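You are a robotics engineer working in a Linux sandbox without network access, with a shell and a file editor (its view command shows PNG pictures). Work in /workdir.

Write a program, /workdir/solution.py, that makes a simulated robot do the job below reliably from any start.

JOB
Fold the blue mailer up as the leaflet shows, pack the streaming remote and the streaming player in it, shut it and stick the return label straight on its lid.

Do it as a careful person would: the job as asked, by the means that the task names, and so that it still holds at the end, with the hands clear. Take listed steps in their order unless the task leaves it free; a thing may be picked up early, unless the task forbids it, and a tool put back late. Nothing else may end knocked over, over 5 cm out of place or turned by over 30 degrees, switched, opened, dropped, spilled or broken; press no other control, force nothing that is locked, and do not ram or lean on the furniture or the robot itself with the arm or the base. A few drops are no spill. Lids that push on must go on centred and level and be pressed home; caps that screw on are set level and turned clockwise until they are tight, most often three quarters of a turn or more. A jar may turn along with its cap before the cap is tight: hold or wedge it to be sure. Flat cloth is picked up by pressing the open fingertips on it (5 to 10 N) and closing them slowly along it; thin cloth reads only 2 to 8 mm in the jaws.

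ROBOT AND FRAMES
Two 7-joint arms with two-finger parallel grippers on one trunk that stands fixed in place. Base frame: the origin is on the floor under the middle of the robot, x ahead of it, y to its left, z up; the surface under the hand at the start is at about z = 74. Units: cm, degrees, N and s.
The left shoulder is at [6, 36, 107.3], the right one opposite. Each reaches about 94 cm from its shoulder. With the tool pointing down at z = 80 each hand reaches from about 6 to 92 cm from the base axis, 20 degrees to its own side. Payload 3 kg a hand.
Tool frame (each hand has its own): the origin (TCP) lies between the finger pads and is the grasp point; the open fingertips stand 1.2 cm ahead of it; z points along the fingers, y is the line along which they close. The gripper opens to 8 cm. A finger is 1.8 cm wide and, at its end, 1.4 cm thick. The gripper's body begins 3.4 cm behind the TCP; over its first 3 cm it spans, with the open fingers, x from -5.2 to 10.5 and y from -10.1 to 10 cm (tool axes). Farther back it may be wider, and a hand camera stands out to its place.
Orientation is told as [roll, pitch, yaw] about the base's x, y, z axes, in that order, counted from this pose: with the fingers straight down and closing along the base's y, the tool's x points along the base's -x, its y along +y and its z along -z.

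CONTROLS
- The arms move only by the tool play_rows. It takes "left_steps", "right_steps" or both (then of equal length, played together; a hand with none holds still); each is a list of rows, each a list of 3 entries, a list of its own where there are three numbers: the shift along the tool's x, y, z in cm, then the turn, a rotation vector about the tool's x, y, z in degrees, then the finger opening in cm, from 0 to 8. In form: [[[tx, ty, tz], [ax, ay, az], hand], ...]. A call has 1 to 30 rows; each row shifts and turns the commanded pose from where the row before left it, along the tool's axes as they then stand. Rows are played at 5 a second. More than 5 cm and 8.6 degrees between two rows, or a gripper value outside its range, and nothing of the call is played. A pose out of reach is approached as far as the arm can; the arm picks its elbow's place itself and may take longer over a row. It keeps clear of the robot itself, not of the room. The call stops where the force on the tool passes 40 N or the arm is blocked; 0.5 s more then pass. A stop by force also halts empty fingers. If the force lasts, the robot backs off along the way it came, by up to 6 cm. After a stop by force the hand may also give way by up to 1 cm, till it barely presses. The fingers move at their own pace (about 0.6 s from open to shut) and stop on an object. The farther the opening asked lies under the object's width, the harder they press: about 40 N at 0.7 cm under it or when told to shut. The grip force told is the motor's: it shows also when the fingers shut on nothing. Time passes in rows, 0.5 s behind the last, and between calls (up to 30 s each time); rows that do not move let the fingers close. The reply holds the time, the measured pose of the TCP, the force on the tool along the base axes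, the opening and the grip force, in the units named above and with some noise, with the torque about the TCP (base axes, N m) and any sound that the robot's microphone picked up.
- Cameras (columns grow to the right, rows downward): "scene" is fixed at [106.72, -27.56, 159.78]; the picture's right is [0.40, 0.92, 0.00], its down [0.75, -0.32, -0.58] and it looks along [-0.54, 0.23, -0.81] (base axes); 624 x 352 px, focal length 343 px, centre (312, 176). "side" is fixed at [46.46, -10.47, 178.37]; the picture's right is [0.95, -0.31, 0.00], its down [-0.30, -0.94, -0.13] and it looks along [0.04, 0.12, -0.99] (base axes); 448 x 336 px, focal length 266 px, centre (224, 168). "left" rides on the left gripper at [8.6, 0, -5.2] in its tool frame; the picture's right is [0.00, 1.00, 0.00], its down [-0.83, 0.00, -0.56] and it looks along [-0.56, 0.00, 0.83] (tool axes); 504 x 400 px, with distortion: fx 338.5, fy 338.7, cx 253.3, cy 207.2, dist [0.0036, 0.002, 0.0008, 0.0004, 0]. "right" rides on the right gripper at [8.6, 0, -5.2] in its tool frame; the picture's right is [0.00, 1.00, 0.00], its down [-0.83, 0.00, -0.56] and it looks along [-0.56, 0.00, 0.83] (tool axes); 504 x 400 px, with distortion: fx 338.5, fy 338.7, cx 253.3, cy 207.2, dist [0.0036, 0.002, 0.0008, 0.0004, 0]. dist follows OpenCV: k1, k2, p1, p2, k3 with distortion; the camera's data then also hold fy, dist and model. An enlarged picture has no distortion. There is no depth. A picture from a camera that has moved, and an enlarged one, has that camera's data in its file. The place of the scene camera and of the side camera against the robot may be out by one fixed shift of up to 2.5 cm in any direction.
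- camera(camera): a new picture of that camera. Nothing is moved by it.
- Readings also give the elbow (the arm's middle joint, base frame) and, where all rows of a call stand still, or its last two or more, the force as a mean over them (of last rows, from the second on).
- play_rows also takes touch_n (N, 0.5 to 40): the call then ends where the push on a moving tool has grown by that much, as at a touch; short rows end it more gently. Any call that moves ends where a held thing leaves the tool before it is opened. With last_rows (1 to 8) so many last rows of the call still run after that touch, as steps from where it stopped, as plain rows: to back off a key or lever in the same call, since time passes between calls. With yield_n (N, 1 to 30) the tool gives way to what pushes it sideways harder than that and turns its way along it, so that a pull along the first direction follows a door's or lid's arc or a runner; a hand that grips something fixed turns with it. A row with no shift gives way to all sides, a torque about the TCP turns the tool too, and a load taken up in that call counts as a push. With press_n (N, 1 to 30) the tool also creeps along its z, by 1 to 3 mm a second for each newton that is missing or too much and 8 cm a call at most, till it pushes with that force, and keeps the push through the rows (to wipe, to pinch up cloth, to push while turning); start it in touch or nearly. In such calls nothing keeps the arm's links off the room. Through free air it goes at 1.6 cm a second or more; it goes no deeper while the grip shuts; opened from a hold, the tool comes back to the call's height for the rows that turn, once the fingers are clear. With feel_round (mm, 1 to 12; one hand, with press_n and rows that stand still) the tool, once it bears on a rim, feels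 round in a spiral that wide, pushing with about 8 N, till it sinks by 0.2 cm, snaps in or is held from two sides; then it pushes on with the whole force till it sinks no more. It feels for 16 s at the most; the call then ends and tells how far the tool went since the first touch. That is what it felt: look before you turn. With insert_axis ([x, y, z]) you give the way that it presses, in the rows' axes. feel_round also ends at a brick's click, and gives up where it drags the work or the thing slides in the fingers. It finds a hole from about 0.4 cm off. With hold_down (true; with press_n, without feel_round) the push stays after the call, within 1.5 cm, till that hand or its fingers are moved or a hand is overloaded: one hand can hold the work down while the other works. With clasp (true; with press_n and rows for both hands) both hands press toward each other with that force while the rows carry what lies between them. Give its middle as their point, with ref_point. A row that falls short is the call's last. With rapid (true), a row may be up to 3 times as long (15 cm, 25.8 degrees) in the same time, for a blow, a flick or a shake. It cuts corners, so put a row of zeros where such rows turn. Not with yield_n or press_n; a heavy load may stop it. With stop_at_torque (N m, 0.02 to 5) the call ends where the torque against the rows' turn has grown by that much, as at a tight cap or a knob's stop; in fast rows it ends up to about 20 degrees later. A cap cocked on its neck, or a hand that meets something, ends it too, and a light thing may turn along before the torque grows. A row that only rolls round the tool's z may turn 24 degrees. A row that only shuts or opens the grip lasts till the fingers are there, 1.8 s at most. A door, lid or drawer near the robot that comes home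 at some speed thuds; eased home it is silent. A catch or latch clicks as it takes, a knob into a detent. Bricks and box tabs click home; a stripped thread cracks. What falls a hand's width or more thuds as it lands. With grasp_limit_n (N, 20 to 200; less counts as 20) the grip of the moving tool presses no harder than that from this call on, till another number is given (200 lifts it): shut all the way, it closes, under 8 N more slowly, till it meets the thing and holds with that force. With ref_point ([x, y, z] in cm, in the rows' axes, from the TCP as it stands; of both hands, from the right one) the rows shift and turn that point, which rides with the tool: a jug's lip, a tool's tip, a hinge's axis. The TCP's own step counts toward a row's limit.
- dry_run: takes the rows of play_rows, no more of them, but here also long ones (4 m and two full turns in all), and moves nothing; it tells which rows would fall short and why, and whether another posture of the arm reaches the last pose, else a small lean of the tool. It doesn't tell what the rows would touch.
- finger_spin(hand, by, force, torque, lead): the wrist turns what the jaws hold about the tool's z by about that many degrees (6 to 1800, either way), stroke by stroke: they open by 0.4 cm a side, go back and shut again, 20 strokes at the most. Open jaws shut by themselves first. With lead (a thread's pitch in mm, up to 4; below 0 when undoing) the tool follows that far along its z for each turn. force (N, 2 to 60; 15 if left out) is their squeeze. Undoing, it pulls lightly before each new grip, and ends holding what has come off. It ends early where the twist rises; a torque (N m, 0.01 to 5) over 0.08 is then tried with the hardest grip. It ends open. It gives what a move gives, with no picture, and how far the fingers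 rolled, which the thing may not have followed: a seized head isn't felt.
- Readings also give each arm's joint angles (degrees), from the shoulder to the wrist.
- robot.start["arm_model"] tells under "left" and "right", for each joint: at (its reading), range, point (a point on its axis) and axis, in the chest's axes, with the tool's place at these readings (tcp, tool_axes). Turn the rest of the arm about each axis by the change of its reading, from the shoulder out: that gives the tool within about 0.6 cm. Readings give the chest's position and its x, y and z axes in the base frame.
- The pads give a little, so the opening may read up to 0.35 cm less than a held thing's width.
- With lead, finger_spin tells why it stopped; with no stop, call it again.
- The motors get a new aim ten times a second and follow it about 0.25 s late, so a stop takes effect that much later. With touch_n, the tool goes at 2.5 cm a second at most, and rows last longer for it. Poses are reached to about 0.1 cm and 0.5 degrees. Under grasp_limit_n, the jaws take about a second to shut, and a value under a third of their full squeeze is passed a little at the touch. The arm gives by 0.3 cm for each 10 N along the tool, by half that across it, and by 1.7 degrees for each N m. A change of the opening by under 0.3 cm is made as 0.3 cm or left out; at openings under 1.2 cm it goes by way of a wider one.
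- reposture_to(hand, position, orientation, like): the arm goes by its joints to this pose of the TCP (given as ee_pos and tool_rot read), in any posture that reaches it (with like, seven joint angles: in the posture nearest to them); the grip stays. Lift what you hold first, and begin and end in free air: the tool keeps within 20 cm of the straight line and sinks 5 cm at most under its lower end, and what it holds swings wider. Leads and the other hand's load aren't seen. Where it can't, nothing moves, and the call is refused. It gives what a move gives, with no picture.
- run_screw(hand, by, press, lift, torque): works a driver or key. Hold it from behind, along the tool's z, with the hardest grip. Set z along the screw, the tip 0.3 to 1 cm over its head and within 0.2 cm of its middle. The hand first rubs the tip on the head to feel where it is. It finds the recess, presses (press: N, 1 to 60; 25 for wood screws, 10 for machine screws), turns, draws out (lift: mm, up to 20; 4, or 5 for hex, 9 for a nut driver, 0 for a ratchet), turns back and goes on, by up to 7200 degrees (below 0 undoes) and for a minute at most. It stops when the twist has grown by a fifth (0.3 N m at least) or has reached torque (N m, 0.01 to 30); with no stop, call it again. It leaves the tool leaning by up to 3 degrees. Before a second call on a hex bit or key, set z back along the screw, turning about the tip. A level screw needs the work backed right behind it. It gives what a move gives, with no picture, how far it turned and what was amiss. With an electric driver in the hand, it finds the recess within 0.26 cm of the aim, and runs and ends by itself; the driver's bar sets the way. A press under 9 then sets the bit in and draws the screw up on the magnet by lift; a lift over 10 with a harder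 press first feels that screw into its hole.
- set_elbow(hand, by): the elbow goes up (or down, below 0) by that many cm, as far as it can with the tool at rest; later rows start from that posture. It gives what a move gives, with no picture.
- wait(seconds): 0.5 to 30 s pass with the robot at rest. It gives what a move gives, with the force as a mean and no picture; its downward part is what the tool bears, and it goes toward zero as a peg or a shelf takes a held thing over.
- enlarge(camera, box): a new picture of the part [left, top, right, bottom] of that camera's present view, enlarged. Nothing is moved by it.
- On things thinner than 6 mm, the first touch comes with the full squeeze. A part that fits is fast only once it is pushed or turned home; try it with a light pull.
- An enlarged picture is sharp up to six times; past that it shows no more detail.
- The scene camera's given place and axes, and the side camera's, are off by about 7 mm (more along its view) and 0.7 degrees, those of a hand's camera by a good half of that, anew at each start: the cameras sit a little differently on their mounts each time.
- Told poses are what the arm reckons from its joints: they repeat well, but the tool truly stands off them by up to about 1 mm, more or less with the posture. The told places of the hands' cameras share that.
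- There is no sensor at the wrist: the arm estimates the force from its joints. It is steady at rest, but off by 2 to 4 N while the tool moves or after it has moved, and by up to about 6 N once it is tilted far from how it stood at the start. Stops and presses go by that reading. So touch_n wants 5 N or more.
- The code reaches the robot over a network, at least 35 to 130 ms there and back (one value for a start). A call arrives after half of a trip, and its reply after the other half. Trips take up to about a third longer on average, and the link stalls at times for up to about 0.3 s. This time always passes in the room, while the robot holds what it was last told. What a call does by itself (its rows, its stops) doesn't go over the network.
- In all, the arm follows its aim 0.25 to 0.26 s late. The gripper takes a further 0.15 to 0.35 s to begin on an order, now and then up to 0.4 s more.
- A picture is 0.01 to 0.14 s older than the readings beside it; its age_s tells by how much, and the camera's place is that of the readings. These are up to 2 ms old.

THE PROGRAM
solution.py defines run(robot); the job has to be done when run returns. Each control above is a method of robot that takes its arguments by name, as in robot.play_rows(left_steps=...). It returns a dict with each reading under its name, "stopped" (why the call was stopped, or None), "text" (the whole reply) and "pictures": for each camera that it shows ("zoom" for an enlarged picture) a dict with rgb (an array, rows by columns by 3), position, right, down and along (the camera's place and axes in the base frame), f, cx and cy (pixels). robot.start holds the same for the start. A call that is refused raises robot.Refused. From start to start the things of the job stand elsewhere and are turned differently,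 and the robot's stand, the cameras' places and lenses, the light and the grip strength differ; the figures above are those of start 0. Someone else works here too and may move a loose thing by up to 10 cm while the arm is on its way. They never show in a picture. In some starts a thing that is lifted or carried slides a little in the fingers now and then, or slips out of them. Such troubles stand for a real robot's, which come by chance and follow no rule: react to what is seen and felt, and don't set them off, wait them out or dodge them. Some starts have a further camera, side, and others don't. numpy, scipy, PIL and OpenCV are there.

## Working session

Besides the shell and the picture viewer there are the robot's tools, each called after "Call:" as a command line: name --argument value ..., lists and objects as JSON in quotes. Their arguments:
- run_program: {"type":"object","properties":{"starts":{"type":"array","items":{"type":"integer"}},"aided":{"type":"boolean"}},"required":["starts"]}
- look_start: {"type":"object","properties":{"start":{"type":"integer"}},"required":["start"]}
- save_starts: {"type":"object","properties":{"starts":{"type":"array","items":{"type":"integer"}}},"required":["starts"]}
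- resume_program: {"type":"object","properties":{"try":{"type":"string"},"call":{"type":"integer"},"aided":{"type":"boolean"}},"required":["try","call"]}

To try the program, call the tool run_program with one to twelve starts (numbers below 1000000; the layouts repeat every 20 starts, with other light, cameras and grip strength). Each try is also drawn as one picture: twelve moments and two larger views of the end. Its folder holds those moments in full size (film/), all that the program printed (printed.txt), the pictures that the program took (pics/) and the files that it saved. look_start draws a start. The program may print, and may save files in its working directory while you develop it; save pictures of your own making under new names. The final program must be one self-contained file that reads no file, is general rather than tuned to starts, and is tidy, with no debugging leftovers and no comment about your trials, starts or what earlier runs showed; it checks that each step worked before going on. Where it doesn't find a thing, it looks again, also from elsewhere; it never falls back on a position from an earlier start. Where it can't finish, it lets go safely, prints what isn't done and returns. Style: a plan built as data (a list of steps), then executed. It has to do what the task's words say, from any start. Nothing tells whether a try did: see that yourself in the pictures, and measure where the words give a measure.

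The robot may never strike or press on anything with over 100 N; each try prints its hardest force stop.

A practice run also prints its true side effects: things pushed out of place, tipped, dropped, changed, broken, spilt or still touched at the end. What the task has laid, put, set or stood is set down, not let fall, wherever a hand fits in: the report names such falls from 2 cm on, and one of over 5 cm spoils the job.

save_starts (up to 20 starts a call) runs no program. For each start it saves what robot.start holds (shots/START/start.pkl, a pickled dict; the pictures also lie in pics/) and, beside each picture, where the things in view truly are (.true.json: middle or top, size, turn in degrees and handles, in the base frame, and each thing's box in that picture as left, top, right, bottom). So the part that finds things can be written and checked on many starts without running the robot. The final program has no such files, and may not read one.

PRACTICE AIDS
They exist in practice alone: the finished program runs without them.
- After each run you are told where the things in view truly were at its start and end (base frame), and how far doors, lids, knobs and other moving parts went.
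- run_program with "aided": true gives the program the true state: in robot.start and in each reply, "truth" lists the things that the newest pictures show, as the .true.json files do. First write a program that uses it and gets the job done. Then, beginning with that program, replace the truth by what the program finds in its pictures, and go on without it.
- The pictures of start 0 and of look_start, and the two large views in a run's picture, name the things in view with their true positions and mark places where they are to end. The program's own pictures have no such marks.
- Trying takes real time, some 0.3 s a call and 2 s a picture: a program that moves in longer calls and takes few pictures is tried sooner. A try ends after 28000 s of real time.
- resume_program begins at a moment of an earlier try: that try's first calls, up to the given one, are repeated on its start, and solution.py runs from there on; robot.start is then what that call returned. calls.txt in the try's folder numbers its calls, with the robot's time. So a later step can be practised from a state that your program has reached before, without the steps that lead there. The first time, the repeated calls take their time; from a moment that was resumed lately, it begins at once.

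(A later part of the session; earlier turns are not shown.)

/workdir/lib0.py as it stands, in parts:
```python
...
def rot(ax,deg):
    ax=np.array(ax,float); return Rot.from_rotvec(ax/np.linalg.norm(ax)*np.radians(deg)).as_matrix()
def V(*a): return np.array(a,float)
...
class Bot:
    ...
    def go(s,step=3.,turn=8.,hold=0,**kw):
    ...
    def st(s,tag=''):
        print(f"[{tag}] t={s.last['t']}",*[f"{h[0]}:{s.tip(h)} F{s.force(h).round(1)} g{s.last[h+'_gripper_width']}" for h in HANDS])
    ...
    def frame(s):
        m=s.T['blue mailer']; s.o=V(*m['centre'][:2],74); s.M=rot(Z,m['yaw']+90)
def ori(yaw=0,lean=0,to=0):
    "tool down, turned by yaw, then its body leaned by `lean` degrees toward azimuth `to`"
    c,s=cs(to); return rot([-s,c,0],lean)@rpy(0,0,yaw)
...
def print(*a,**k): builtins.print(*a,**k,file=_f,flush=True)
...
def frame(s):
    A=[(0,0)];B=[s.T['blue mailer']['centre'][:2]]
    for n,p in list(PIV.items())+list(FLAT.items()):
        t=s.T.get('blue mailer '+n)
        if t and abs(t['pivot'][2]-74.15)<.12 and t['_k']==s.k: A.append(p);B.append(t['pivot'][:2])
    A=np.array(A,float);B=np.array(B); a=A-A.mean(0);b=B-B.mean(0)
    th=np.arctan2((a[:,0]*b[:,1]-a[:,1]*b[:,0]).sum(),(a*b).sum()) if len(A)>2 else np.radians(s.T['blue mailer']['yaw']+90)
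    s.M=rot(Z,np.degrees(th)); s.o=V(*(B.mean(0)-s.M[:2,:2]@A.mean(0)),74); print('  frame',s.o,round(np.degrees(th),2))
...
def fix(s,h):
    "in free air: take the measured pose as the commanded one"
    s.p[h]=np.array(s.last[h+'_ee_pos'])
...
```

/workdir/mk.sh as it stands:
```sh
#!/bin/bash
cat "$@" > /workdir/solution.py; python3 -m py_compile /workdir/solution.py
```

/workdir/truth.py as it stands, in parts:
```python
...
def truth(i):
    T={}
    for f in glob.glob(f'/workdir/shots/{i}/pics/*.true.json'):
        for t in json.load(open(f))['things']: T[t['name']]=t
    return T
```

View /workdir/v/all0.png

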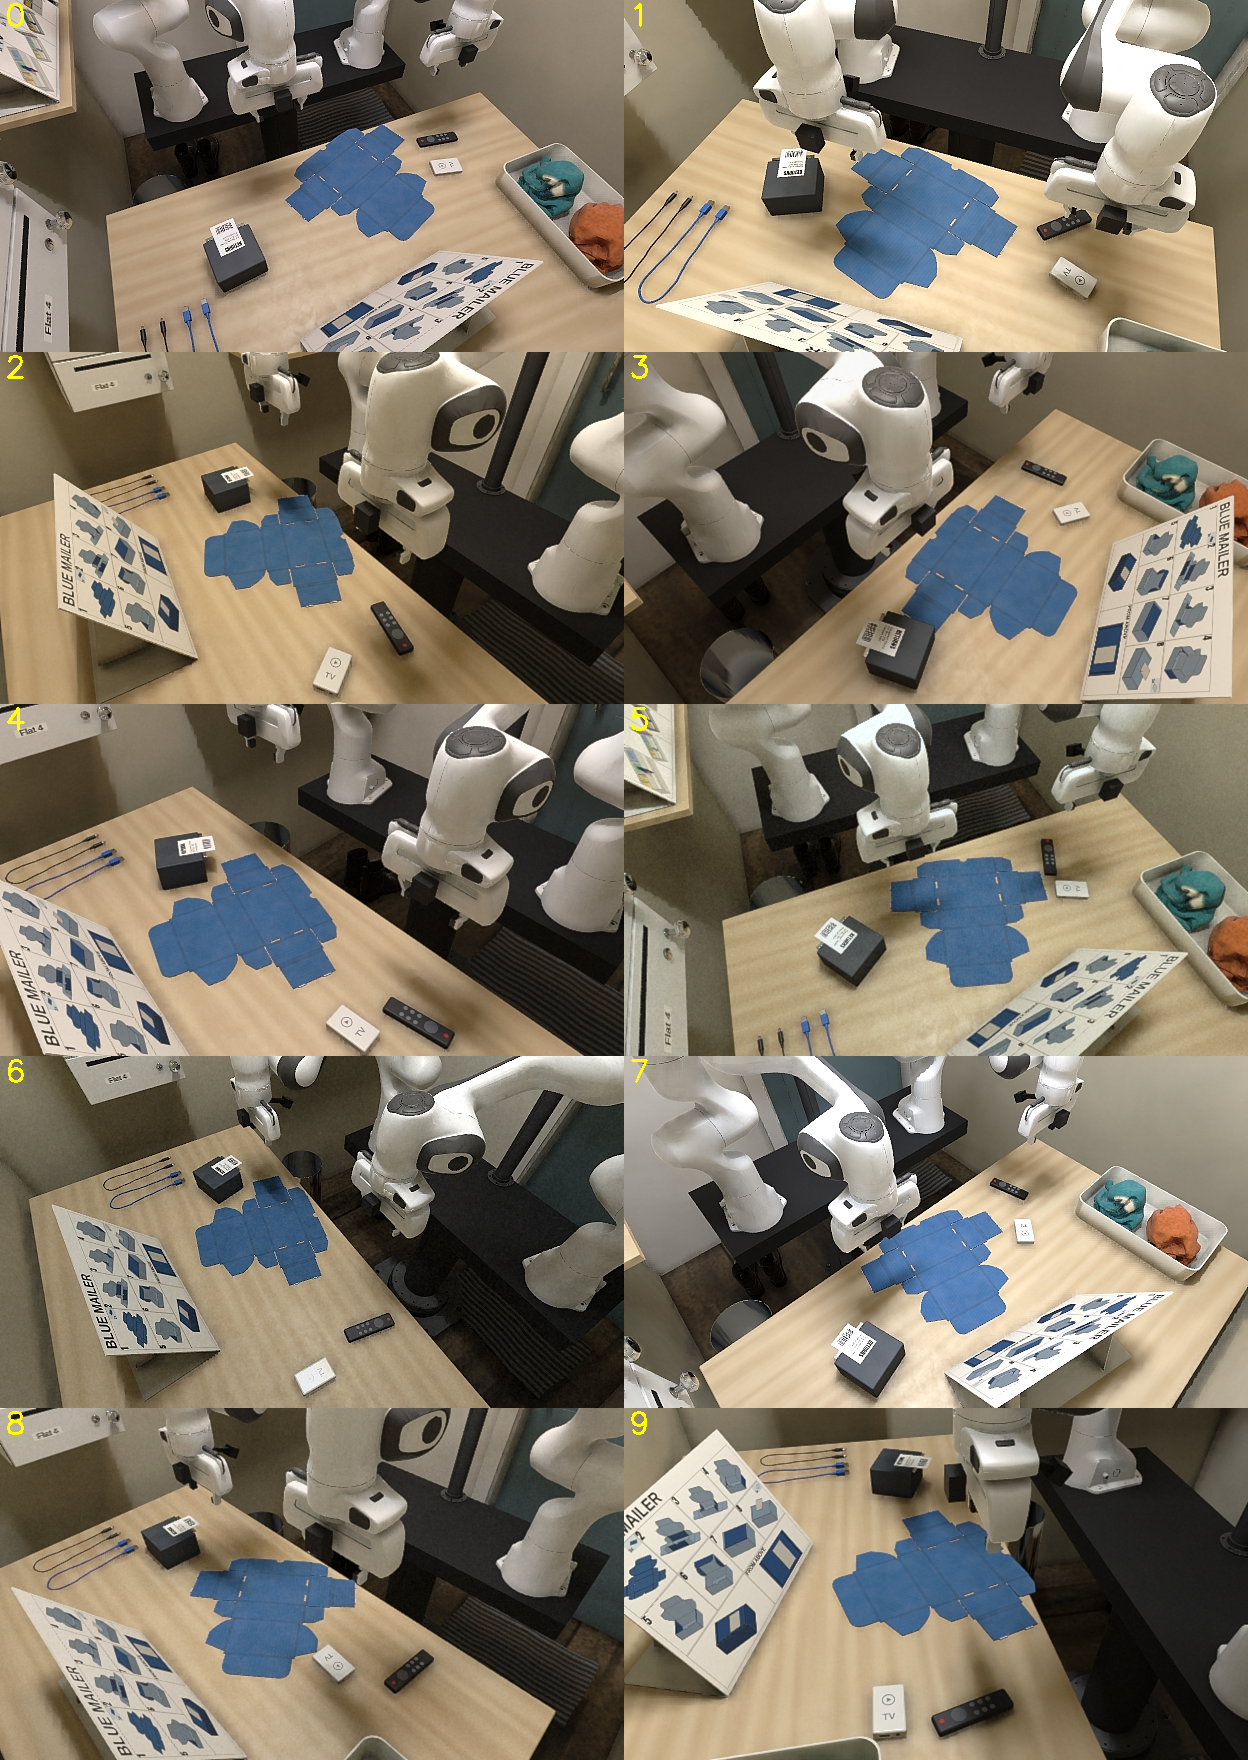

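```bash
cd /workdir && cat truth.py rect.py geo.py; python3 -c "
from truth import truth
import numpy as np
for i in range(20):
    T=truth(i); m=T['blue mailer']; c=np.array(m['centre'][:2]); a=np.radians(m['yaw']+90); M=np.array([[np.cos(a),-np.sin(a)],[np.sin(a),np.cos(a)]])
    s=f'{i:2d} box {c} {m[\"yaw\"]+90:5.0f}'
    for n in ('streaming remote','streaming player','return label'):
        t=T.get(n)
        s+=f' | {n[-6:]} {t[\"centre\"][:2]} {t[\"yaw\"]+90:4.0f} uv={(M.T@(np.array(t[\"centre\"][:2])-c)).round(0)}' if t else ' | -'
    print(s)
"
```

```text
import json,pickle,glob
def truth(i):
    T={}
    for f in glob.glob(f'/workdir/shots/{i}/pics/*.true.json'):
        for t in json.load(open(f))['things']: T[t['name']]=t
    return T
import cv2,pickle,numpy as np
def rectify(c,x0=20,x1=100,y0=-65,y1=55,S=3,z=74):
    U,V=np.meshgrid(np.arange(x1,x0,-1/S),np.arange(y1,y0,-1/S),indexing='ij')
    P=np.stack([U,V,U*0+z],-1)
    d=P-c['position']; zz=d@c['along']; x=c['cx']+c['f']*(d@c['right'])/zz-.5; y=c['cy']+c['f']*(d@c['down'])/zz-.5
    return cv2.remap(c['rgb'],x.astype('f4'),y.astype('f4'),cv2.INTER_LINEAR)
if __name__=='__main__':
    ims=[]
    for i in range(20):
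        d=pickle.load(open(f'shots/{i}/start.pkl','rb'))
        im=rectify(d['pictures']['scene'])
        for x in (30,40): cv2.line(im,(0,(100-x)*3),(360,(100-x)*3),(255,0,0),1)
        cv2.putText(im,str(i),(5,20),0,.7,(255,255,0),2); ims.append(im)
    cv2.imwrite('v/a.png',np.vstack([np.hstack(ims[k*4:k*4+4]) for k in range(5)])[...,::-1])
from truth import *
import numpy as np, collections
acc=collections.defaultdict(list)
for i in range(20):
    T=truth(i); c=np.array(T['blue mailer']['centre'][:2])
    ax=[ (t['axis'],n) for n,t in T.items() if 'axis' in t]
    # refine yaw with pivots
    a=np.radians(T['blue mailer']['yaw']+90)
    ang=[]
    for n,t in T.items():
        if 'centre' in t and ('inner wall' in n or 'wall top' in n):
            d=np.array(t['centre'][:2])-c; ang.append(np.arctan2(-d[0],d[1]) if 'left' in n else np.arctan2(d[0],-d[1]))
    if ang: a=np.mean(ang)
    M=np.array([[np.cos(a),np.sin(a)],[-np.sin(a),np.cos(a)]])
    for n,t in T.items():
        if 'axis' in t:
            acc[n].append(np.r_[M@(np.array(t['pivot'][:2])-c),M@(np.array(t['centre'][:2])-c),M@(np.array(t.get('handles',[[np.nan]*2])[0][:2])-c)])
for n in sorted(acc): print(n,len(acc[n]),np.mean(acc[n],0).round(2))
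 0 box [52.8  6. ]    20 | remote [54.1, 37.2]  260 uv=[12. 29.] | player [64.4, 33.2]  255 uv=[20. 22.] |  label [64.3, -33.9]    5 uv=[ -3. -41.]
 1 box [44.9  0.5]   -16 | remote [42.2, 32.7]  -48 uv=[-11.  30.] | player [54.8, 36.5]   70 uv=[-0. 37.] |  label [51.5, -31.8]   26 uv=[ 15. -29.]
 2 box [ 47.  -14.4]   -24 | remote [47.8, 19.7]   75 uv=[-13.  31.] | player [64.2, 20.4]  211 uv=[ 2. 39.] |  label [50.6, -45.5]   -4 uv=[ 16. -27.]
 3 box [55.6  0.8]     6 | remote [54.1, 37.5]  191 uv=[ 2. 37.] | player [68.0, 29.6]  239 uv=[15. 27.] |  label [56.8, -30.2]   23 uv=[ -2. -31.]
 4 box [ 58.1 -12.6]   -16 | remote [57.1, 28.4]  101 uv=[-12.  39.] | player [66.8, 21.1]  -83 uv=[-1. 35.] |  label [61.4, -36.8]  -26 uv=[ 10. -22.]
 5 box [57.1  1.3]   -17 | remote [55.5, 28.3]  154 uv=[-9. 25.] | player [68.0, 27.9]  244 uv=[ 3. 29.] |  label [60.6, -35.7]   35 uv=[ 14. -34.]
 6 box [ 59.4 -23.2]   -12 | remote [57.5, 18.6]  168 uv=[-11.  40.] | player [75.7, 21.1]   -3 uv=[ 7. 47.] |  label [65.6, -50.1]   15 uv=[ 12. -25.]
 7 box [53.7 -3.8]   -13 | remote [53.0, 31.3]  194 uv=[-9. 34.] | player [68.0, 20.6]  -43 uv=[ 8. 27.] |  label [64.5, -38.7]   16 uv=[ 18. -32.]
 8 box [ 57.3 -11.6]    39 | remote [54.0, 29.2]   -6 uv=[23. 34.] | player [64.3, 16.0]   85 uv=[23. 17.] |  label [63.4, -43.9]   -3 uv=[-16. -29.]
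 9 box [47.2 -4.2]    16 | remote [53.3, 32.3]   14 uv=[16. 33.] | player [66.3, 29.8]  266 uv=[28. 27.] |  label [52.6, -38.7]  -22 uv=[ -4. -35.]
10 box [43.6 -6.7]   -33 | remote [37.6, 30.4]  194 uv=[-25.  28.] | player [52.0, 26.8]    5 uv=[-11.  33.] |  label [46.1, -36.0]  -15 uv=[ 18. -23.]
11 box [ 44.7 -10.8]   -16 | remote [44.3, 20.9]   26 uv=[-9. 30.] | player [60.2, 17.0]   -7 uv=[ 7. 31.] |  label [51.8, -43.6]   31 uv=[ 16. -30.]
12 box [55.3 -5.3]     3 | remote [47.3, 25.4]   22 uv=[-6. 31.] | player [65.1, 24.0]  -19 uv=[11. 29.] |  label [59.4, -44.0]   12 uv=[  2. -39.]
13 box [54.5  0.2]    10 | remote [47.2, 38.6]  259 uv=[-1. 39.] | player [62.5, 30.9]  247 uv=[13. 29.] |  label [51.1, -34.2]  -15 uv=[ -9. -33.]
14 box [56.1 -2.4]    39 | remote [53.5, 34.5]   95 uv=[21. 30.] | player [69.4, 33.7]  103 uv=[33. 20.] |  label [61.5, -31.0]   16 uv=[-14. -26.]
15 box [55.8 -1.7]    41 | remote [53.1, 38.0]   -4 uv=[24. 32.] | player [66.1, 33.1]   69 uv=[31. 20.] |  label [57.3, -29.0]  -15 uv=[-17. -22.]
16 box [46.4 -9.3]     8 | remote [42.2, 25.8]  101 uv=[ 1. 35.] | player [54.9, 20.8]  193 uv=[13. 29.] |  label [44.9, -43.5]    2 uv=[ -6. -34.]
17 box [ 43.7 -13.6]    54 | remote [38.3, 25.6]   11 uv=[29. 27.] | player [52.9, 30.4]   99 uv=[41. 18.] |  label [42.5, -34.2]  -17 uv=[-17. -11.]
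18 box [54.7 -3.6]    -8 | remote [57.0, 30.5]  -32 uv=[-2. 34.] | player [71.0, 26.7]   52 uv=[12. 32.] |  label [62.1, -34.3]  -10 uv=[ 12. -29.]
19 box [58.6 -4.1]    -9 | remote [58.0, 28.8]  119 uv=[-6. 32.] | player [75.9, 22.7]  267 uv=[13. 29.] |  label [65.1, -36.7]  -25 uv=[ 12. -31.]
```

```bash
cd /workdir && cat > e1.py <<'EOF'
def run(robot):
    b=Bot(robot); C=('left','scene')
    b.go(left=([55,30,105],ori(),0),right=([50,-35,105],ori(),0))
    b.truth('start'); b.frame()
    H=ori(90,10,-90); L=ori(-90,1,-90)
    b.go(right=[([0,-20,25],ori(90),8),([0,-5,8],H,8)],left=[([0,30,25],L,0),([0,24,5],L,0)])
    b.go(right=([0,-5,1.5],H,8))
    b.go(right=([0,-5,-.25],H,8),step=.15,hold=3); b.st('press')
    P=lambda v,z:(V(0,v+.9,z),L,0)
    for push,k in ((.3,1.5),(.4,2),(.5,2.5)):
        b.truth(); b.frame()
        b.go(left=P(22.3,1),hold=2); b.fix('left'); b.go(left=P(22.3,.1),step=.15,hold=2); b.st(f'{push}')
        b.go(left=P(21.7-push,.1),step=.15,hold=0); b.st('pushed')
        ok=True
        for A in ((.3,.6,1),(1.5,2),(2.5,3,3.5,4)):
            b.go(left=[P(21.7-push-k*h*h/25-.05*h,.1+h) for h in A]); b.st(A[-1]); b.truth('lifted',C)
            if b.T['blue mailer left outer wall']['now']<1: ok=False; break
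        if ok: break
        b.go(left=P(23,4.5))
    else: return
    L=ori(-90,20,90)
    b.go(left=P(18,4),step=.3); b.truth('in',C)
    b.go(left=P(16,4),step=.3); b.truth('in',C)
    b.go(left=P(14,4),step=.3); b.truth('in',C)
    for v in (12,10,8,6,4.5):
        b.go(left=P(v,4),step=.5,hold=3); b.st(v); b.truth(f'in {v}',C)
        b.go(left=P(v+5,4),step=.5,hold=3); b.truth('out 5',C)
        b.go(left=P(v+8,4),step=.5,hold=3); b.truth('out 8',C)
    robot.wait(seconds=20); b.truth('20 s',C)
EOF
./mk.sh lib0.py e1.py
```

```text
(no output)
```

Call:
run_program --starts '[12]' --aided true

```text
start 12: the program ran to its end; ended at 38 s after 39 calls; force stops 1, the hardest at 40 N; side effects: rp box is still touched; picture: runs/021_start12/film.png
truly, at the start (base frame, cm): blue mailer middle [55.3, -5.3, 74.1], turned -87.0 degrees; streaming remote middle [47.3, 25.4, 74.8], turned -68.0 degrees; blue mailer inside top [55.7, -5.3, 74.3], turned -87.0 degrees; streaming player middle [65.1, 24.0, 74.8], turned -109.0 degrees; return label middle [59.4, -44.0, 81.5], turned -78.0 degrees; blue mailer right inner wall middle [56.2, -24.1, 74.1], turned to 0.0 degrees (shut 90.0, open 0.0); blue mailer right wall top middle [56.1, -20.9, 74.1], turned to 0.0 degrees (shut 90.0, open 0.0); blue mailer right outer wall middle [55.9, -17.6, 74.1], turned to -0.0 degrees (shut 90.0, open 0.0); blue mailer right front ear middle [47.7, -17.1, 74.1], turned to -0.0 degrees (shut 90.0, open 0.0); blue mailer right back ear middle [64.1, -16.3, 74.1], turned to 0.0 degrees (shut 90.0, open 0.0); label feeder middle [63.4, -43.1, 77.7], turned -78.0 degrees; blue mailer front wall middle [47.0, -5.8, 74.1], turned to 0.0 degrees (shut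 90.0, open 0.0); blue mailer right lid wing middle [72.4, -14.8, 74.1], turned to 0.0 degrees (shut 90.0, open 0.0); blue mailer left inner wall middle [54.3, 13.5, 74.1], turned to 0.0 degrees (shut 90.0, open 0.0); blue mailer back wall middle [63.6, -4.9, 74.1], turned to -0.0 degrees (shut 90.0, open 0.0); blue mailer left wall top middle [54.5, 10.2, 74.1], turned to 0.0 degrees (shut 90.0, open 0.0)
truly, at the end (base frame, cm): blue mailer middle [55.6, -6.3, 74.2], turned -86.0 degrees; streaming remote middle [47.3, 25.4, 74.8], turned -68.0 degrees; blue mailer inside top [56.0, -6.3, 74.3], turned -86.0 degrees; streaming player middle [65.1, 24.0, 74.8], turned -109.0 degrees; return label middle [59.4, -44.0, 81.5], turned -78.0 degrees; blue mailer left inner wall middle [54.4, 12.4, 74.2], turned to 0.1 degrees (shut 90.0, open 0.0); blue mailer right outer wall middle [56.4, -18.6, 74.2], turned to 0.1 degrees (shut 90.0, open 0.0); blue mailer front wall middle [47.3, -6.9, 74.2], turned to 0.0 degrees (shut 90.0, open 0.0); blue mailer back wall middle [63.9, -5.8, 74.2], turned to -0.0 degrees (shut 90.0, open 0.0); blue mailer left wall top middle [54.6, 9.2, 74.2], turned to -0.1 degrees (shut 90.0, open 0.0); blue mailer right back ear middle [64.5, -17.1, 74.2], turned to 0.1 degrees (shut 90.0, open 0.0); blue mailer right wall top middle [56.6, -21.9, 74.2], turned to 0.0 degrees (shut 90.0, open 0.0); blue mailer left outer wall middle [54.8, 5.9, 74.2], turned to 0.4 degrees (shut 90.0, open 0.0); blue mailer right inner wall middle [56.8, -25.1, 74.2], turned to 0.0 degrees (shut 90.0, open 0.0); blue mailer left back ear middle [63.1, 5.5, 74.2], turned to 0.0 degrees (shut 90.0, open 0.0); blue mailer left front ear middle [46.7, 4.5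, 74.2], turned to 0.0 degrees (shut 90.0, open 0.0)
truly, parts that move: blue mailer right inner wall turns from 90 (shut) to 0 (open) degrees: 0 at the start, 0 to 0 on the way, 0 at the end; blue mailer right wall top turns from 90 (shut) to 0 (open) degrees: 0 at the start, 0 to 0 on the way, 0 at the end; blue mailer right outer wall turns from 90 (shut) to 0 (open) degrees: -0 at the start, -0 to 0.1 on the way, 0.1 at the end; blue mailer right front ear turns from 90 (shut) to 0 (open) degrees: -0 at the start, -0 to 0.1 on the way, 0.1 at the end; blue mailer right back ear turns from 90 (shut) to 0 (open) degrees: 0 at the start, 0 to 0.1 on the way, 0.1 at the end; blue mailer front wall turns from 90 (shut) to 0 (open) degrees: 0 at the start, 0 to 0 on the way, 0 at the end; blue mailer right lid wing turns from 90 (shut) to 0 (open) degrees: 0 at the start, 0 to 0 on the way, 0 at the end; blue mailer left inner wall turns from 90 (shut) to 0 (open) degrees: 0 at the start, 0 to 9.9 on the way, 0.1 at the end
```

```bash
cd /workdir && ./lg
```

```text
/workdir/runs/021_start12
  <start>  | box [55.3, -5.3, 74.1] -87.0 0
  frame [55.3  -5.31 74.  ] 2.96
[press] t=10.9 l:[-0.04 23.98  4.99] F[-1.2 -0.2  0.3] g0.0 r:[-0.03 -5.06  0.46] F[-5.8  1.4 15.8] g8.01
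  <>  | box [55.3, -5.3, 74.1] -87.0 0
  frame [55.3  -5.32 74.  ] 2.95
[0.3] t=14.6 l:[ 0.04 23.14  0.17] F[ 0.4 -0.4  0.5] g0.0 r:[-0.02 -5.05  0.46] F[-5.6  1.5 15.8] g8.01
[pushed] t=16.6 l:[ 0.04 22.47  0.17] F[0.3 4.8 2.5] g0.0 r:[-0.02 -5.05  0.46] F[-5.6  1.1 15.8] g8.01
[1] t=17.9 l:[ 0.03 22.14  1.12] F[ 0.3  0.7 -0.7] g0.0 r:[ 0.01 -5.09  0.46] F[-5.1  0.2 15.9] g8.01
  <lifted> LI=1 LT=1 | box [55.4, -5.4, 74.1] -87.0 0
  <> LI=1 LT=1 | box [55.4, -5.4, 74.1] -87.0 0
  frame [55.37 -5.4  74.  ] 2.86
[0.4] t=22.9 l:[ 0.04 23.21  0.14] F[-0.2  0.8  0.4] g0.0 r:[-0.04 -5.    0.46] F[-4.6  0.5 15.3] g8.01
[pushed] t=24.9 l:[ 0.06 22.49  0.06] F[-0.4  5.4  0.9] g0.0 r:[-0.04 -5.    0.46] F[-4.6  0.3 15.3] g8.01
[1] t=26.0 l:[ 0.11 22.37  1.09] F[-0.3  6.4  1. ] g0.0 r:[-0.02 -5.05  0.46] F[-3.8 -0.  14.4] g8.01
  <lifted> LI=3 LO=3 LT=4 | box [55.4, -5.4, 74.1] -87.0 0
[2] t=27.2 l:[ 0.09 22.08  2.16] F[2.1 5.2 2.3] g0.0 r:[-0.02 -5.06  0.46] F[-3.8 -0.3 14.7] g8.01
  <lifted> LI=10 LO=1 LT=10 | box [55.4, -5.4, 74.1] -87.0 0
STOP stopped in row 3 (right hand): the force on the tool passed its limit at 40 N (the readings are from after the stop); the commanded pose is now the measured one
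[4] t=28.4 l:[ 0.11 21.79  2.58] F[ 0.9 -0.8  0.7] g0.0 r:[ 0.05 -5.12  0.49] F[1.1 2.1 1.3] g7.99
  <lifted>  | box [55.5, -5.9, 74.2] -87.0 0
  <>  | box [55.5, -5.9, 74.1] -87.0 0
  frame [55.49 -5.9  74.  ] 3.2
[0.5] t=33.2 l:[-0.02 23.19  0.11] F[1.5 0.4 0.4] g0.0 r:[-0.08 -4.6   0.49] F[ 1.8  3.  -0.6] g8.01
[pushed] t=35.4 l:[ 0.02 22.13  0.07] F[0.8 0.1 0.1] g0.0 r:[-0.07 -4.6   0.49] F[ 2.   2.6 -0.4] g8.01
[1] t=36.6 l:[ 0.01 21.89  1.1 ] F[-0.3  0.8 -0.2] g0.0 r:[-0.08 -4.59  0.49] F[ 1.8  2.9 -0.4] g7.99
  <lifted>  | box [55.6, -6.3, 74.1] -86.0 0
```

```bash
cd /workdir && cat > e1.py <<'EOF'
def run(robot):
    b=Bot(robot); C=('left','scene')
    b.go(left=([55,30,105],ori(),0),right=([50,-35,105],ori(),0))
    b.truth('start'); b.frame()
    H=ori(90,10,-90); L=ori(-90); g=4.2; w=g/2+1.3
    b.go(right=[([0,-20,25],ori(90),5),([0,-5,8],H,5)],left=[([0,30,25],L,g),([0,24,5],L,g)])
    b.go(right=([0,-5,1.5],H,5))
    b.go(right=([0,-5,-.25],H,5),step=.15,hold=3); b.st('press')
    def P(side,v,z,psi,rho,lam=0):
        R=rot(X,-lam)@rot(Z,-psi)@rot(Y,-rho)@L
        return (V(side*w,v,z)-R@V(-.9,side*w,0),R,g)
    for push in (.3,.4,.5):
        b.truth(); b.frame()
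        b.go(left=P(1,22.6,1,5,0),hold=2); b.fix('left'); b.go(left=P(1,22.6,.1,5,0),step=.15,hold=2); b.st(f'{push}')
        b.go(left=P(1,22-push,.1,5,0),step=.15); b.st('pushed')
        b.go(left=[P(1,22-push-.15*h,.1+h,5,np.degrees(h/(2*w))) for h in (.25,.5,.75,1)]); b.st('up'); b.truth('lifted',C)
        if b.T['blue mailer left inner wall']['now']<1:
            b.go(left=P(1,23.5,2,5,0)); continue
        rho=np.degrees(1/(2*w))
        b.go(left=[P(1,22-push-.15,1.1,a,rho) for a in (2.5,0)]+[P(-1,22-push-.15,.12,-a,rho) for a in (2.5,5,8)]); b.st('swap'); b.truth('swap',C)
        break
    else: return
    b.go(left=[P(-1,22-push-.15-.7*h,.12+h,-8,rho*(1-h/2),15*h) for h in (.3,.6,1,1.5,2)]); b.st('lean'); b.truth('lean',C)
    Q=lambda v,z,l=30:P(-1,v,z,0,0,l)
    for v in (18,16,14):
        b.go(left=Q(v,2.5),step=.3); b.st(v); b.truth('in',C)
    for v in (12,10,8,6,4.5):
        b.go(left=Q(v,4),step=.5,hold=3); b.st(v); b.truth(f'in {v}',C)
        b.go(left=Q(v+3,3),step=.5,hold=3); b.truth('out 3',C)
        b.go(left=Q(v+6,2),step=.5,hold=3); b.truth('out 6',C)
    robot.wait(seconds=20); b.truth('20 s',C)
EOF
./mk.sh lib0.py e1.py
```

```text
(no output)
```

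Call:
run_program --starts '[12]' --aided true

```text
start 12: the program ran to its end; ended at 98 s after 77 calls; force stops 1, the hardest at 40 N; side effects: rp box is still touched; picture: runs/022_start12/film.png
truly, at the start (base frame, cm): blue mailer middle [55.3, -5.3, 74.1], turned -87.0 degrees; streaming remote middle [47.3, 25.4, 74.8], turned -68.0 degrees; blue mailer inside top [55.7, -5.3, 74.3], turned -87.0 degrees; streaming player middle [65.1, 24.0, 74.8], turned -109.0 degrees; return label middle [59.4, -44.0, 81.5], turned -78.0 degrees; blue mailer right inner wall middle [56.2, -24.1, 74.1], turned to 0.0 degrees (shut 90.0, open 0.0); blue mailer right wall top middle [56.1, -20.9, 74.1], turned to 0.0 degrees (shut 90.0, open 0.0); blue mailer right outer wall middle [55.9, -17.6, 74.1], turned to -0.0 degrees (shut 90.0, open 0.0); blue mailer right front ear middle [47.7, -17.1, 74.1], turned to -0.0 degrees (shut 90.0, open 0.0); blue mailer right back ear middle [64.1, -16.3, 74.1], turned to 0.0 degrees (shut 90.0, open 0.0); label feeder middle [63.4, -43.1, 77.7], turned -78.0 degrees; blue mailer front wall middle [47.0, -5.8, 74.1], turned to 0.0 degrees (shut 90.0, open 0.0); blue mailer right lid wing middle [72.4, -14.8, 74.1], turned to 0.0 degrees (shut 90.0, open 0.0); blue mailer left inner wall middle [54.3, 13.5, 74.1], turned to 0.0 degrees (shut 90.0, open 0.0); blue mailer back wall middle [63.6, -4.9, 74.1], turned to -0.0 degrees (shut 90.0, open 0.0); blue mailer left wall top middle [54.5, 10.2, 74.1], turned to 0.0 degrees (shut 90.0, open 0.0)
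truly, at the end (base frame, cm): blue mailer middle [55.5, -6.2, 74.1], turned -86.0 degrees; streaming remote middle [47.3, 25.4, 74.8], turned -68.0 degrees; blue mailer inside top [55.9, -6.2, 74.3], turned -86.0 degrees; streaming player middle [65.1, 24.0, 74.8], turned -109.0 degrees; return label middle [59.4, -44.0, 81.5], turned -78.0 degrees; blue mailer left outer wall middle [54.7, 6.1, 74.2], turned to 0.7 degrees (shut 90.0, open 0.0); blue mailer left wall top middle [54.5, 9.4, 74.2], turned to 0.9 degrees (shut 90.0, open 0.0); blue mailer left inner wall middle [54.2, 12.6, 74.4], turned to 1.0 degrees (shut 90.0, open 0.0); blue mailer right outer wall middle [56.3, -18.5, 74.1], turned to -0.0 degrees (shut 90.0, open 0.0); blue mailer left back ear middle [62.9, 5.7, 74.2], turned to 0.0 degrees (shut 90.0, open 0.0); blue mailer left front ear middle [46.5, 4.6, 74.2], turned to 0.0 degrees (shut 90.0, open 0.0); blue mailer front wall middle [47.2, -6.7, 74.2], turned to 0.0 degrees (shut 90.0, open 0.0); blue mailer back wall middle [63.8, -5.6, 74.1], turned to -0.0 degrees (shut 90.0, open 0.0); blue mailer right front ear middle [48.1, -18.1, 74.2], turned to 0.0 degrees (shut 90.0, open 0.0); blue mailer right back ear middle [64.4, -17.0, 74.2], turned to 0.0 degrees (shut 90.0, open 0.0); blue mailer right wall top middle [56.5, -21.7, 74.1], turned to 0.0 degrees (shut 90.0, open 0.0)
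truly, parts that move: blue mailer right inner wall turns from 90 (shut) to 0 (open) degrees: 0 at the start, 0 to 0 on the way, 0 at the end; blue mailer right wall top turns from 90 (shut) to 0 (open) degrees: 0 at the start, 0 to 0 on the way, 0 at the end; blue mailer right outer wall turns from 90 (shut) to 0 (open) degrees: -0 at the start, -0 to -0 on the way, -0 at the end; blue mailer right front ear turns from 90 (shut) to 0 (open) degrees: -0 at the start, -0 to -0 on the way, 0 at the end; blue mailer right back ear turns from 90 (shut) to 0 (open) degrees: 0 at the start, 0 to 0 on the way, 0 at the end; blue mailer front wall turns from 90 (shut) to 0 (open) degrees: 0 at the start, 0 to 0 on the way, 0 at the end; blue mailer right lid wing turns from 90 (shut) to 0 (open) degrees: 0 at the start, 0 to 0 on the way, 0 at the end; blue mailer left inner wall turns from 90 (shut) to 0 (open) degrees: 0 at the start, 0 to 1.8 on the way, 1 at the end
```

```bash
cd /workdir && ./lg
```

```text
/workdir/runs/022_start12
  <start>  | box [55.3, -5.3, 74.1] -87.0 0
  frame [55.3  -5.31 74.  ] 2.96
[press] t=11.0 l:[ 0.   23.97  5.02] F[-1.2 -0.1  0. ] g4.2 r:[-0.02 -5.09  0.46] F[-5.3  0.5 15. ] g5.02
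  <>  | box [55.3, -5.3, 74.1] -87.0 0
  frame [55.3  -5.32 74.  ] 2.95
[0.3] t=14.9 l:[ 0.12 23.81  0.17] F[0.4 0.3 0.6] g4.2 r:[-0.02 -5.08  0.46] F[-5.2  0.5 14.9] g5.02
[pushed] t=16.9 l:[ 0.09 23.01  0.18] F[-0.4  3.3  1.3] g4.18 r:[-0.01 -5.08  0.46] F[-5.   0.5 14.9] g5.02
[up] t=18.2 l:[ 0.1  22.89  0.65] F[ 0.8  5.5 -0.4] g4.2 r:[ 0.01 -5.09  0.46] F[-4.1  1.1 14.4] g5.02
  <lifted> LI=2 LO=2 LT=2 | box [55.3, -5.4, 74.1] -87.0 0
STOP stopped in row 3 (right hand): the force on the tool passed its limit at 40 N (the readings are from after the stop); the commanded pose is now the measured one
[swap] t=19.4 l:[ 0.2  22.59  0.69] F[-0.6 -0.4 -0.2] g4.2 r:[-0.   -5.13  0.5 ] F[ 1.   3.2 -1.1] g4.99
  <swap> LI=1 LT=1 | box [55.4, -5.5, 74.2] -87.0 0
[lean] t=21.8 l:[-0.2  21.37  1.51] F[ 1.8 -1.9  2.1] g4.2 r:[ 0.01 -5.13  0.5 ] F[ 0.8  2.1 -1.4] g4.99
  <lean> LI=1 LO=1 LT=1 | box [55.5, -6.2, 74.1] -86.0 0
[18] t=24.3 l:[-0.04 18.91  2.03] F[ 0.9 -1.9  1.5] g4.2 r:[ 0.01 -5.11  0.5 ] F[ 0.8  2.2 -1.2] g4.99
  <in> LI=1 LO=1 LT=1 | box [55.5, -6.2, 74.1] -86.0 0
[16] t=26.4 l:[-0.04 16.86  2.08] F[-0.5 -2.5  1.3] g4.2 r:[-0.   -5.11  0.5 ] F[ 0.8  2.4 -0.9] g4.99
  <in> LI=1 LO=1 LT=1 | box [55.5, -6.2, 74.2] -86.0 0
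[14] t=28.6 l:[-0.05 14.81  2.07] F[ 0.8 -2.2  1.6] g4.2 r:[ 0.01 -5.11  0.5 ] F[ 0.9  1.9 -1.4] g4.99
  <in> LI=1 LO=1 LT=1 | box [55.5, -6.2, 74.2] -86.0 0
[12] t=31.1 l:[-0.03 12.9   3.58] F[ 1.6 -2.   2.1] g4.2 r:[ 0.01 -5.12  0.5 ] F[ 1.   2.2 -1.2] g4.99
  <in 12> LI=1 LO=1 LT=1 | box [55.5, -6.2, 74.2] -86.0 0
  <out 3> LI=1 LO=1 LT=1 | box [55.5, -6.2, 74.2] -86.0 0
  <out 6> LI=1 LO=1 LT=1 | box [55.5, -6.2, 74.2] -86.0 0
[10] t=41.2 l:[-0.06 10.84  3.69] F[ 1.9 -0.1  0.9] g4.2 r:[ 0.01 -5.11  0.5 ] F[ 1.   2.2 -1.3] g4.99
  <in 10> LI=1 LO=1 LT=1 | box [55.5, -6.2, 74.2] -86.0 0
  <out 3> LI=1 LO=1 LT=1 | box [55.5, -6.2, 74.2] -86.0 0
  <out 6> LI=1 LO=1 LT=1 | box [55.5, -6.2, 74.2] -86.0 0
[8] t=51.4 l:[-0.04  8.74  3.81] F[ 1.4 -2.2  2.1] g4.2 r:[ 0.01 -5.12  0.5 ] F[ 1.   2.  -1.4] g4.99
  <in 8> LI=1 LO=1 LT=1 | box [55.5, -6.2, 74.2] -86.0 0
  <out 3> LI=1 LO=1 LT=1 | box [55.5, -6.2, 74.2] -86.0 0
  <out 6> LI=1 LO=1 LT=1 | box [55.5, -6.2, 74.2] -86.0 0
[6] t=61.6 l:[-0.08  6.72  3.92] F[ 1.5 -1.6  0.2] g4.2 r:[-0.   -5.12  0.5 ] F[ 0.9  2.3 -1.6] g4.99
  <in 6> LI=1 LO=1 LT=1 | box [55.5, -6.2, 74.2] -86.0 0
  <out 3> LI=1 LO=1 LT=1 | box [55.5, -6.2, 74.2] -86.0 0
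  <out 6> LI=1 LO=1 LT=1 | box [55.5, -6.2, 74.2] -86.0 0
[4.5] t=71.6 l:[-0.09  5.1   3.83] F[ 1.  -2.2  0.8] g4.2 r:[ 0.01 -5.11  0.5 ] F[ 0.5  2.2 -1.3] g4.99
  <in 4.5> LI=1 LO=1 LT=1 | box [55.5, -6.2, 74.2] -86.0 0
  <out 3> LI=1 LO=1 LT=1 | box [55.5, -6.2, 74.1] -86.0 0
  <out 6> LI=1 LO=1 LT=1 | box [55.5, -6.2, 74.1] -86.0 0
  <20 s> LI=1 LO=1 LT=1 | box [55.5, -6.2, 74.1] -86.0 0
```

```bash
cd /workdir && grep -r "STOP" runs/*/ --include=log.txt --include=printed.txt | cut -c1-170; ls runs/022_start12 runs/022_start12/*/ | head -30; sed -n 1,22p runs/022_start12/calls.txt | cut -c1-220
```

```text
runs/004_start12/printed.txt:STOP stopped in row 18 (left hand): the force on the tool changed by as much as was asked; the commanded pose now lies on the row's line, as 
runs/004_start12/printed.txt:STOP stopped in row 10 (right hand): the force on the tool changed by as much as was asked; the commanded pose now lies on the row's line, as
runs/004_start12/printed.txt:STOP stopped in row 2 (right hand): the force on the tool passed its limit at 43 N (the readings are from after the stop); the commanded pose
runs/004_start12/printed.txt:STOP stopped in row 3 (right hand): the force on the tool passed its limit at 64 N (the readings are from after the stop); the commanded pose
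runs/004_start12/printed.txt:STOP stopped in row 2 (right hand): the force on the tool changed by as much as was asked; the commanded pose now lies on the row's line, as 
runs/004_start12/printed.txt:STOP stopped in row 3 (right hand): the force on the tool changed by as much as was asked; the commanded pose now lies on the row's line, as 
runs/004_start12/printed.txt:STOP stopped in row 3 (right hand): the force on the tool passed its limit at 51 N (the readings are from after the stop); the commanded pose
runs/009_start12/printed.txt:STOP stopped in row 6 (left hand): the force on the tool passed its limit at 40 N (the readings are from after the stop); the commanded pose 
runs/010_start12/printed.txt:STOP stopped in row 3 (right hand): the force on the tool passed its limit at 44 N (the readings are from after the stop); the commanded pose
runs/010_start12/printed.txt:STOP stopped in row 3 (right hand): the force on the tool passed its limit at 75 N (the readings are from after the stop); the commanded pose
runs/010_start12/printed.txt:STOP stopped in row 4 (right hand): the force on the tool passed its limit at 45 N (the readings are from after the stop); the commanded pose
runs/010_start12/printed.txt:STOP stopped in row 3 (right hand): the force on the tool passed its limit at 52 N (the readings are from after the stop); the commanded pose
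runs/010_start12/printed.txt:STOP stopped in row 5 (right hand): the force on the tool passed its limit at 46 N (the readings are from after the stop); the commanded pose
runs/010_start12/printed.txt:STOP stopped in row 3 (right hand): the force on the tool passed its limit at 71 N (the readings are from after the stop); the commanded pose
runs/010_start12/printed.txt:STOP stopped in row 4 (right hand): the force on the tool passed its limit at 40 N (the readings are from after the stop); the commanded pose
runs/010_start12/printed.txt:STOP stopped in row 3 (right hand): the force on the tool passed its limit at 70 N (the readings are from after the stop); the commanded pose
runs/010_start12/printed.txt:STOP stopped in row 4 (right hand): the force on the tool passed its limit at 47 N (the readings are from after the stop); the commanded pose
runs/010_start12/printed.txt:STOP stopped in row 3 (right hand): the force on the tool passed its limit at 49 N (the readings are from after the stop); the commanded pose
runs/010_start12/printed.txt:STOP stopped in row 4 (right hand): the force on the tool passed its limit at 72 N (the readings are from after the stop); the commanded pose
runs/010_start12/printed.txt:STOP stopped in row 3 (right hand): the force on the tool passed its limit at 53 N (the readings are from after the stop); the commanded pose
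runs/010_start12/printed.txt:STOP stopped in row 4 (right hand): the force on the tool passed its limit at 53 N (the readings are from after the stop); the commanded pose
runs/010_start12/printed.txt:STOP stopped in row 4 (right hand): the force on the tool passed its limit at 40 N (the readings are from after the stop); the commanded pose
runs/010_start12/printed.txt:STOP stopped in row 5 (right hand): the force on the tool passed its limit at 40 N (the readings are from after the stop); the commanded pose
runs/010_start12/printed.txt:STOP stopped in row 4 (right hand): the force on the tool passed its limit at 47 N (the readings are from after the stop); the commanded pose
runs/010_start12/printed.txt:STOP stopped in row 4 (right hand): the force on the tool passed its limit at 40 N (the readings are from after the stop); the commanded pose
runs/012_start12/log.txt:STOP stopped in row 7 (right hand): the force on the tool passed its limit at 40 N (the readings are from after the stop); the commanded pose is 
runs/012_start12/log.txt:STOP stopped in row 4 (right hand): the force on the tool passed its limit at 40 N (the readings are from after the stop); the commanded pose is 
runs/012_start12/log.txt:STOP stopped in row 3 (right hand): the force on the tool passed its limit at 40 N (the readings are from after the stop); the commanded pose is 
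runs/012_start12/log.txt:STOP stopped in row 5 (right hand): the force on the tool passed its limit at 40 N (the readings are from after the stop); the commanded pose is 
runs/012_start12/log.txt:STOP stopped in row 3 (right hand): the force on the tool passed its limit at 40 N (the readings are from after the stop); the commanded pose is 
runs/012_start12/log.txt:STOP stopped in row 5 (right hand): the force on the tool passed its limit at 40 N (the readings are from after the stop); the commanded pose is 
runs/014_start12/log.txt:STOP stopped in row 3 (right hand): the force on the tool passed its limit at 40 N (the readings are from after the stop); the commanded pose is 
runs/017_start12/log.txt:STOP stopped in row 23 (right hand): the force on the tool passed its limit at 174 N (the readings are from after the stop); the commanded pose i
runs/017_start12/log.txt:STOP stopped in row 7 (right hand): the force on the tool passed its limit at 46 N (the readings are from after the stop); the commanded pose is 
runs/017_start12/log.txt:STOP stopped in row 4 (right hand): the force on the tool passed its limit at 50 N (the readings are from after the stop); the commanded pose is 
runs/019_start6/log.txt:STOP stopped in row 22 (left hand): the force on the tool changed by as much as was asked; the commanded pose now lies on the row's line, as far a
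runs/019_start6/log.txt:STOP stopped in row 21 (left hand): the force on the tool changed by as much as was asked; the commanded pose now lies on the row's line, as far a
runs/019_start6/log.txt:STOP stopped in row 20 (left hand): the force on the tool changed by as much as was asked; the commanded pose now lies on the row's line, as far a
runs/019_start6/log.txt:STOP stopped in row 6 (left hand): the force on the tool changed by as much as was asked; the commanded pose now lies on the row's line, as far al
runs/019_start6/log.txt:STOP stopped in row 27 (left hand): the force on the tool changed by as much as was asked; the commanded pose now lies on the row's line, as far a
runs/019_start6/log.txt:STOP stopped in row 21 (left hand): the force on the tool changed by as much as was asked; the commanded pose now lies on the row's line, as far a
runs/019_start6/log.txt:STOP stopped in row 21 (left hand): the force on the tool changed by as much as was asked; the commanded pose now lies on the row's line, as far a
runs/019_start6/log.txt:STOP stopped in row 20 (left hand): the force on the tool changed by as much as was asked; the commanded pose now lies on the row's line, as far a
runs/019_start6/log.txt:STOP stopped in row 10 (left hand): the force on the tool changed by as much as was asked; the commanded pose now lies on the row's line, as far a
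runs/019_start6/log.txt:STOP stopped in row 26 (left hand): the force on the tool changed by as much as was asked; the commanded pose now lies on the row's line, as far a
runs/019_start6/log.txt:STOP stopped in row 14 (left hand): the force on the tool changed by as much as was asked; the commanded pose now lies on the row's line, as far a
runs/021_start12/log.txt:STOP stopped in row 3 (right hand): the force on the tool passed its limit at 40 N (the readings are from after the stop); the commanded pose is 
runs/022_start12/log.txt:STOP stopped in row 3 (right hand): the force on the tool passed its limit at 40 N (the readings are from after the stop); the commanded pose is 
runs/022_start12:
calls.txt
film
film.png
log.txt
pics
printed.txt
solution.py

runs/022_start12/film/:
00_0s.png
01_11s.png
02_18s.png
03_24s.png
04_29s.png
05_37s.png
06_44s.png
07_54s.png
08_62s.png
09_72s.png
10_77s.png
11_98s.png

runs/022_start12/pics/:
000_left.json
000_left.png
000_right.json
000_right.png
000_scene.json
000_scene.png
1 1.5 s play_rows
2 1.6 s camera
3 1.7 s camera
4 6.2 s play_rows
5 7.4 s play_rows
6 11.0 s play_rows
7 11.1 s camera
8 11.1 s camera
9 12.5 s play_rows
10 14.9 s play_rows
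11 16.9 s play_rows
12 18.2 s play_rows
13 18.3 s camera
14 18.4 s camera
15 19.4 s play_rows
16 19.5 s camera
17 19.6 s camera
18 21.8 s play_rows
19 21.8 s camera
20 21.9 s camera
21 24.3 s play_rows
22 24.4 s camera
```

View /workdir/runs/022_start12/film.png

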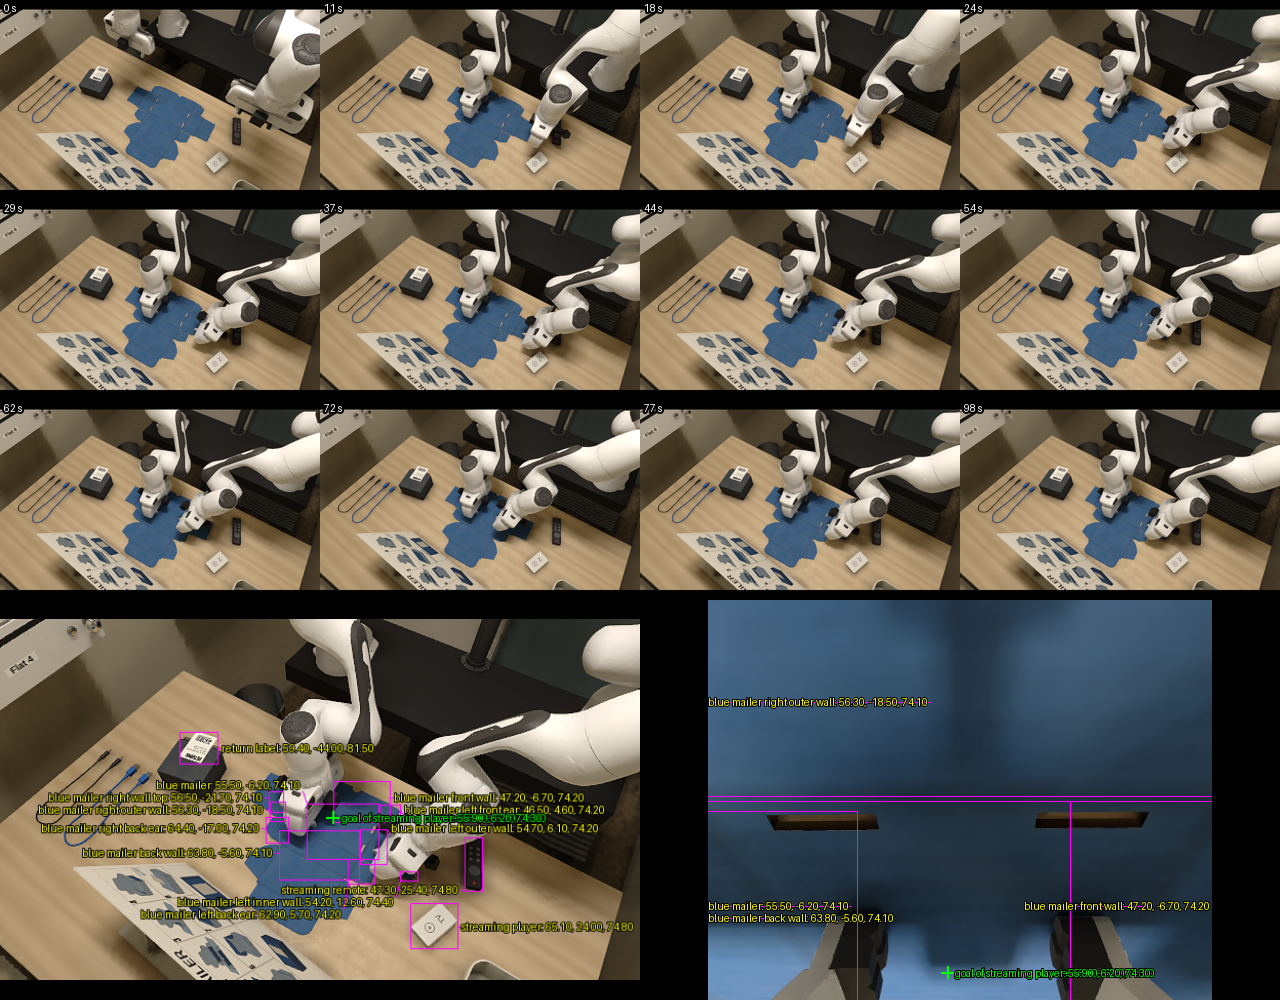

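```bash
cd /workdir && cat > e1.py <<'EOF'
def run(robot):
    b=Bot(robot); C=('left',)
    b.go(left=([55,30,105],ori(),0),right=([50,-35,105],ori(),0))
    b.truth('start'); b.frame()
    H=ori(90,10,-90); L=ori(-90); g=4.2; w=g/2+1.3
    b.go(right=[([0,-20,25],ori(90),5),([0,-5,8],H,5)],left=[([0,30,25],L,g),([0,24,5],L,g)])
    def P(side,v,z,psi,rho,lam=0):
        R=rot(X,-lam)@rot(Z,-psi)@rot(Y,-rho)@L
        return (V(side*w,v,z)-R@V(-.9,side*w,0),R,g)
    def hold(mode):
        H=ori(90,10,-90) if mode[0] else ori(90)
        b.go(right=([0,-5,1.5],H,5),left=P(1,24,2,5,0),hold=2); b.fix('right'); b.fix('left')
        z0=.46 if mode[0] else .3
        if mode[1]=='pos': b.go(right=([0,-5,z0-mode[2]*.047],H,5),step=.15,hold=3)
        else:
            b.go(right=([0,-5,z0+.1],H,5),step=.15,hold=1)
            b.go(right=([0,-5,z0+.1],H,5),hold=8,press_n=mode[2],hold_down=True)
        b.st(f'press {mode}')
    for mode,dz in (((1,'pos',15),2),((1,'pos',8),0),((0,'pos',15),0),((1,'hd',12),0),((0,'hd',12),0)):
        hold(mode); push=.3
        b.truth(); b.frame()
        b.go(left=P(1,22.6,1+dz,5,0),hold=2); b.fix('left'); b.go(left=P(1,22.6,.1+dz,5,0),step=.15,hold=2)
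        b.go(left=P(1,22-push,.1+dz,5,0),step=.15); b.st('pushed')
        b.go(left=[P(1,22-push-.15*h,.1+h+dz,5,np.degrees(h/(2*w))) for h in (.25,.5,.75,1)]); b.st('up'); b.truth('lifted',C)
        rho=np.degrees(1/(2*w))
        for q in [P(1,22-push-.15,1.1+dz,a,rho) for a in (2.5,0)]+[P(-1,22-push-.15,.12+dz,-a,rho) for a in (2.5,5,8)]:
            r=b.go(left=q,hold=2); b.st('swap'); b.truth('swap',C)
            if r['stopped']: break
EOF
./mk.sh lib0.py e1.py
```

```text
(no output)
```

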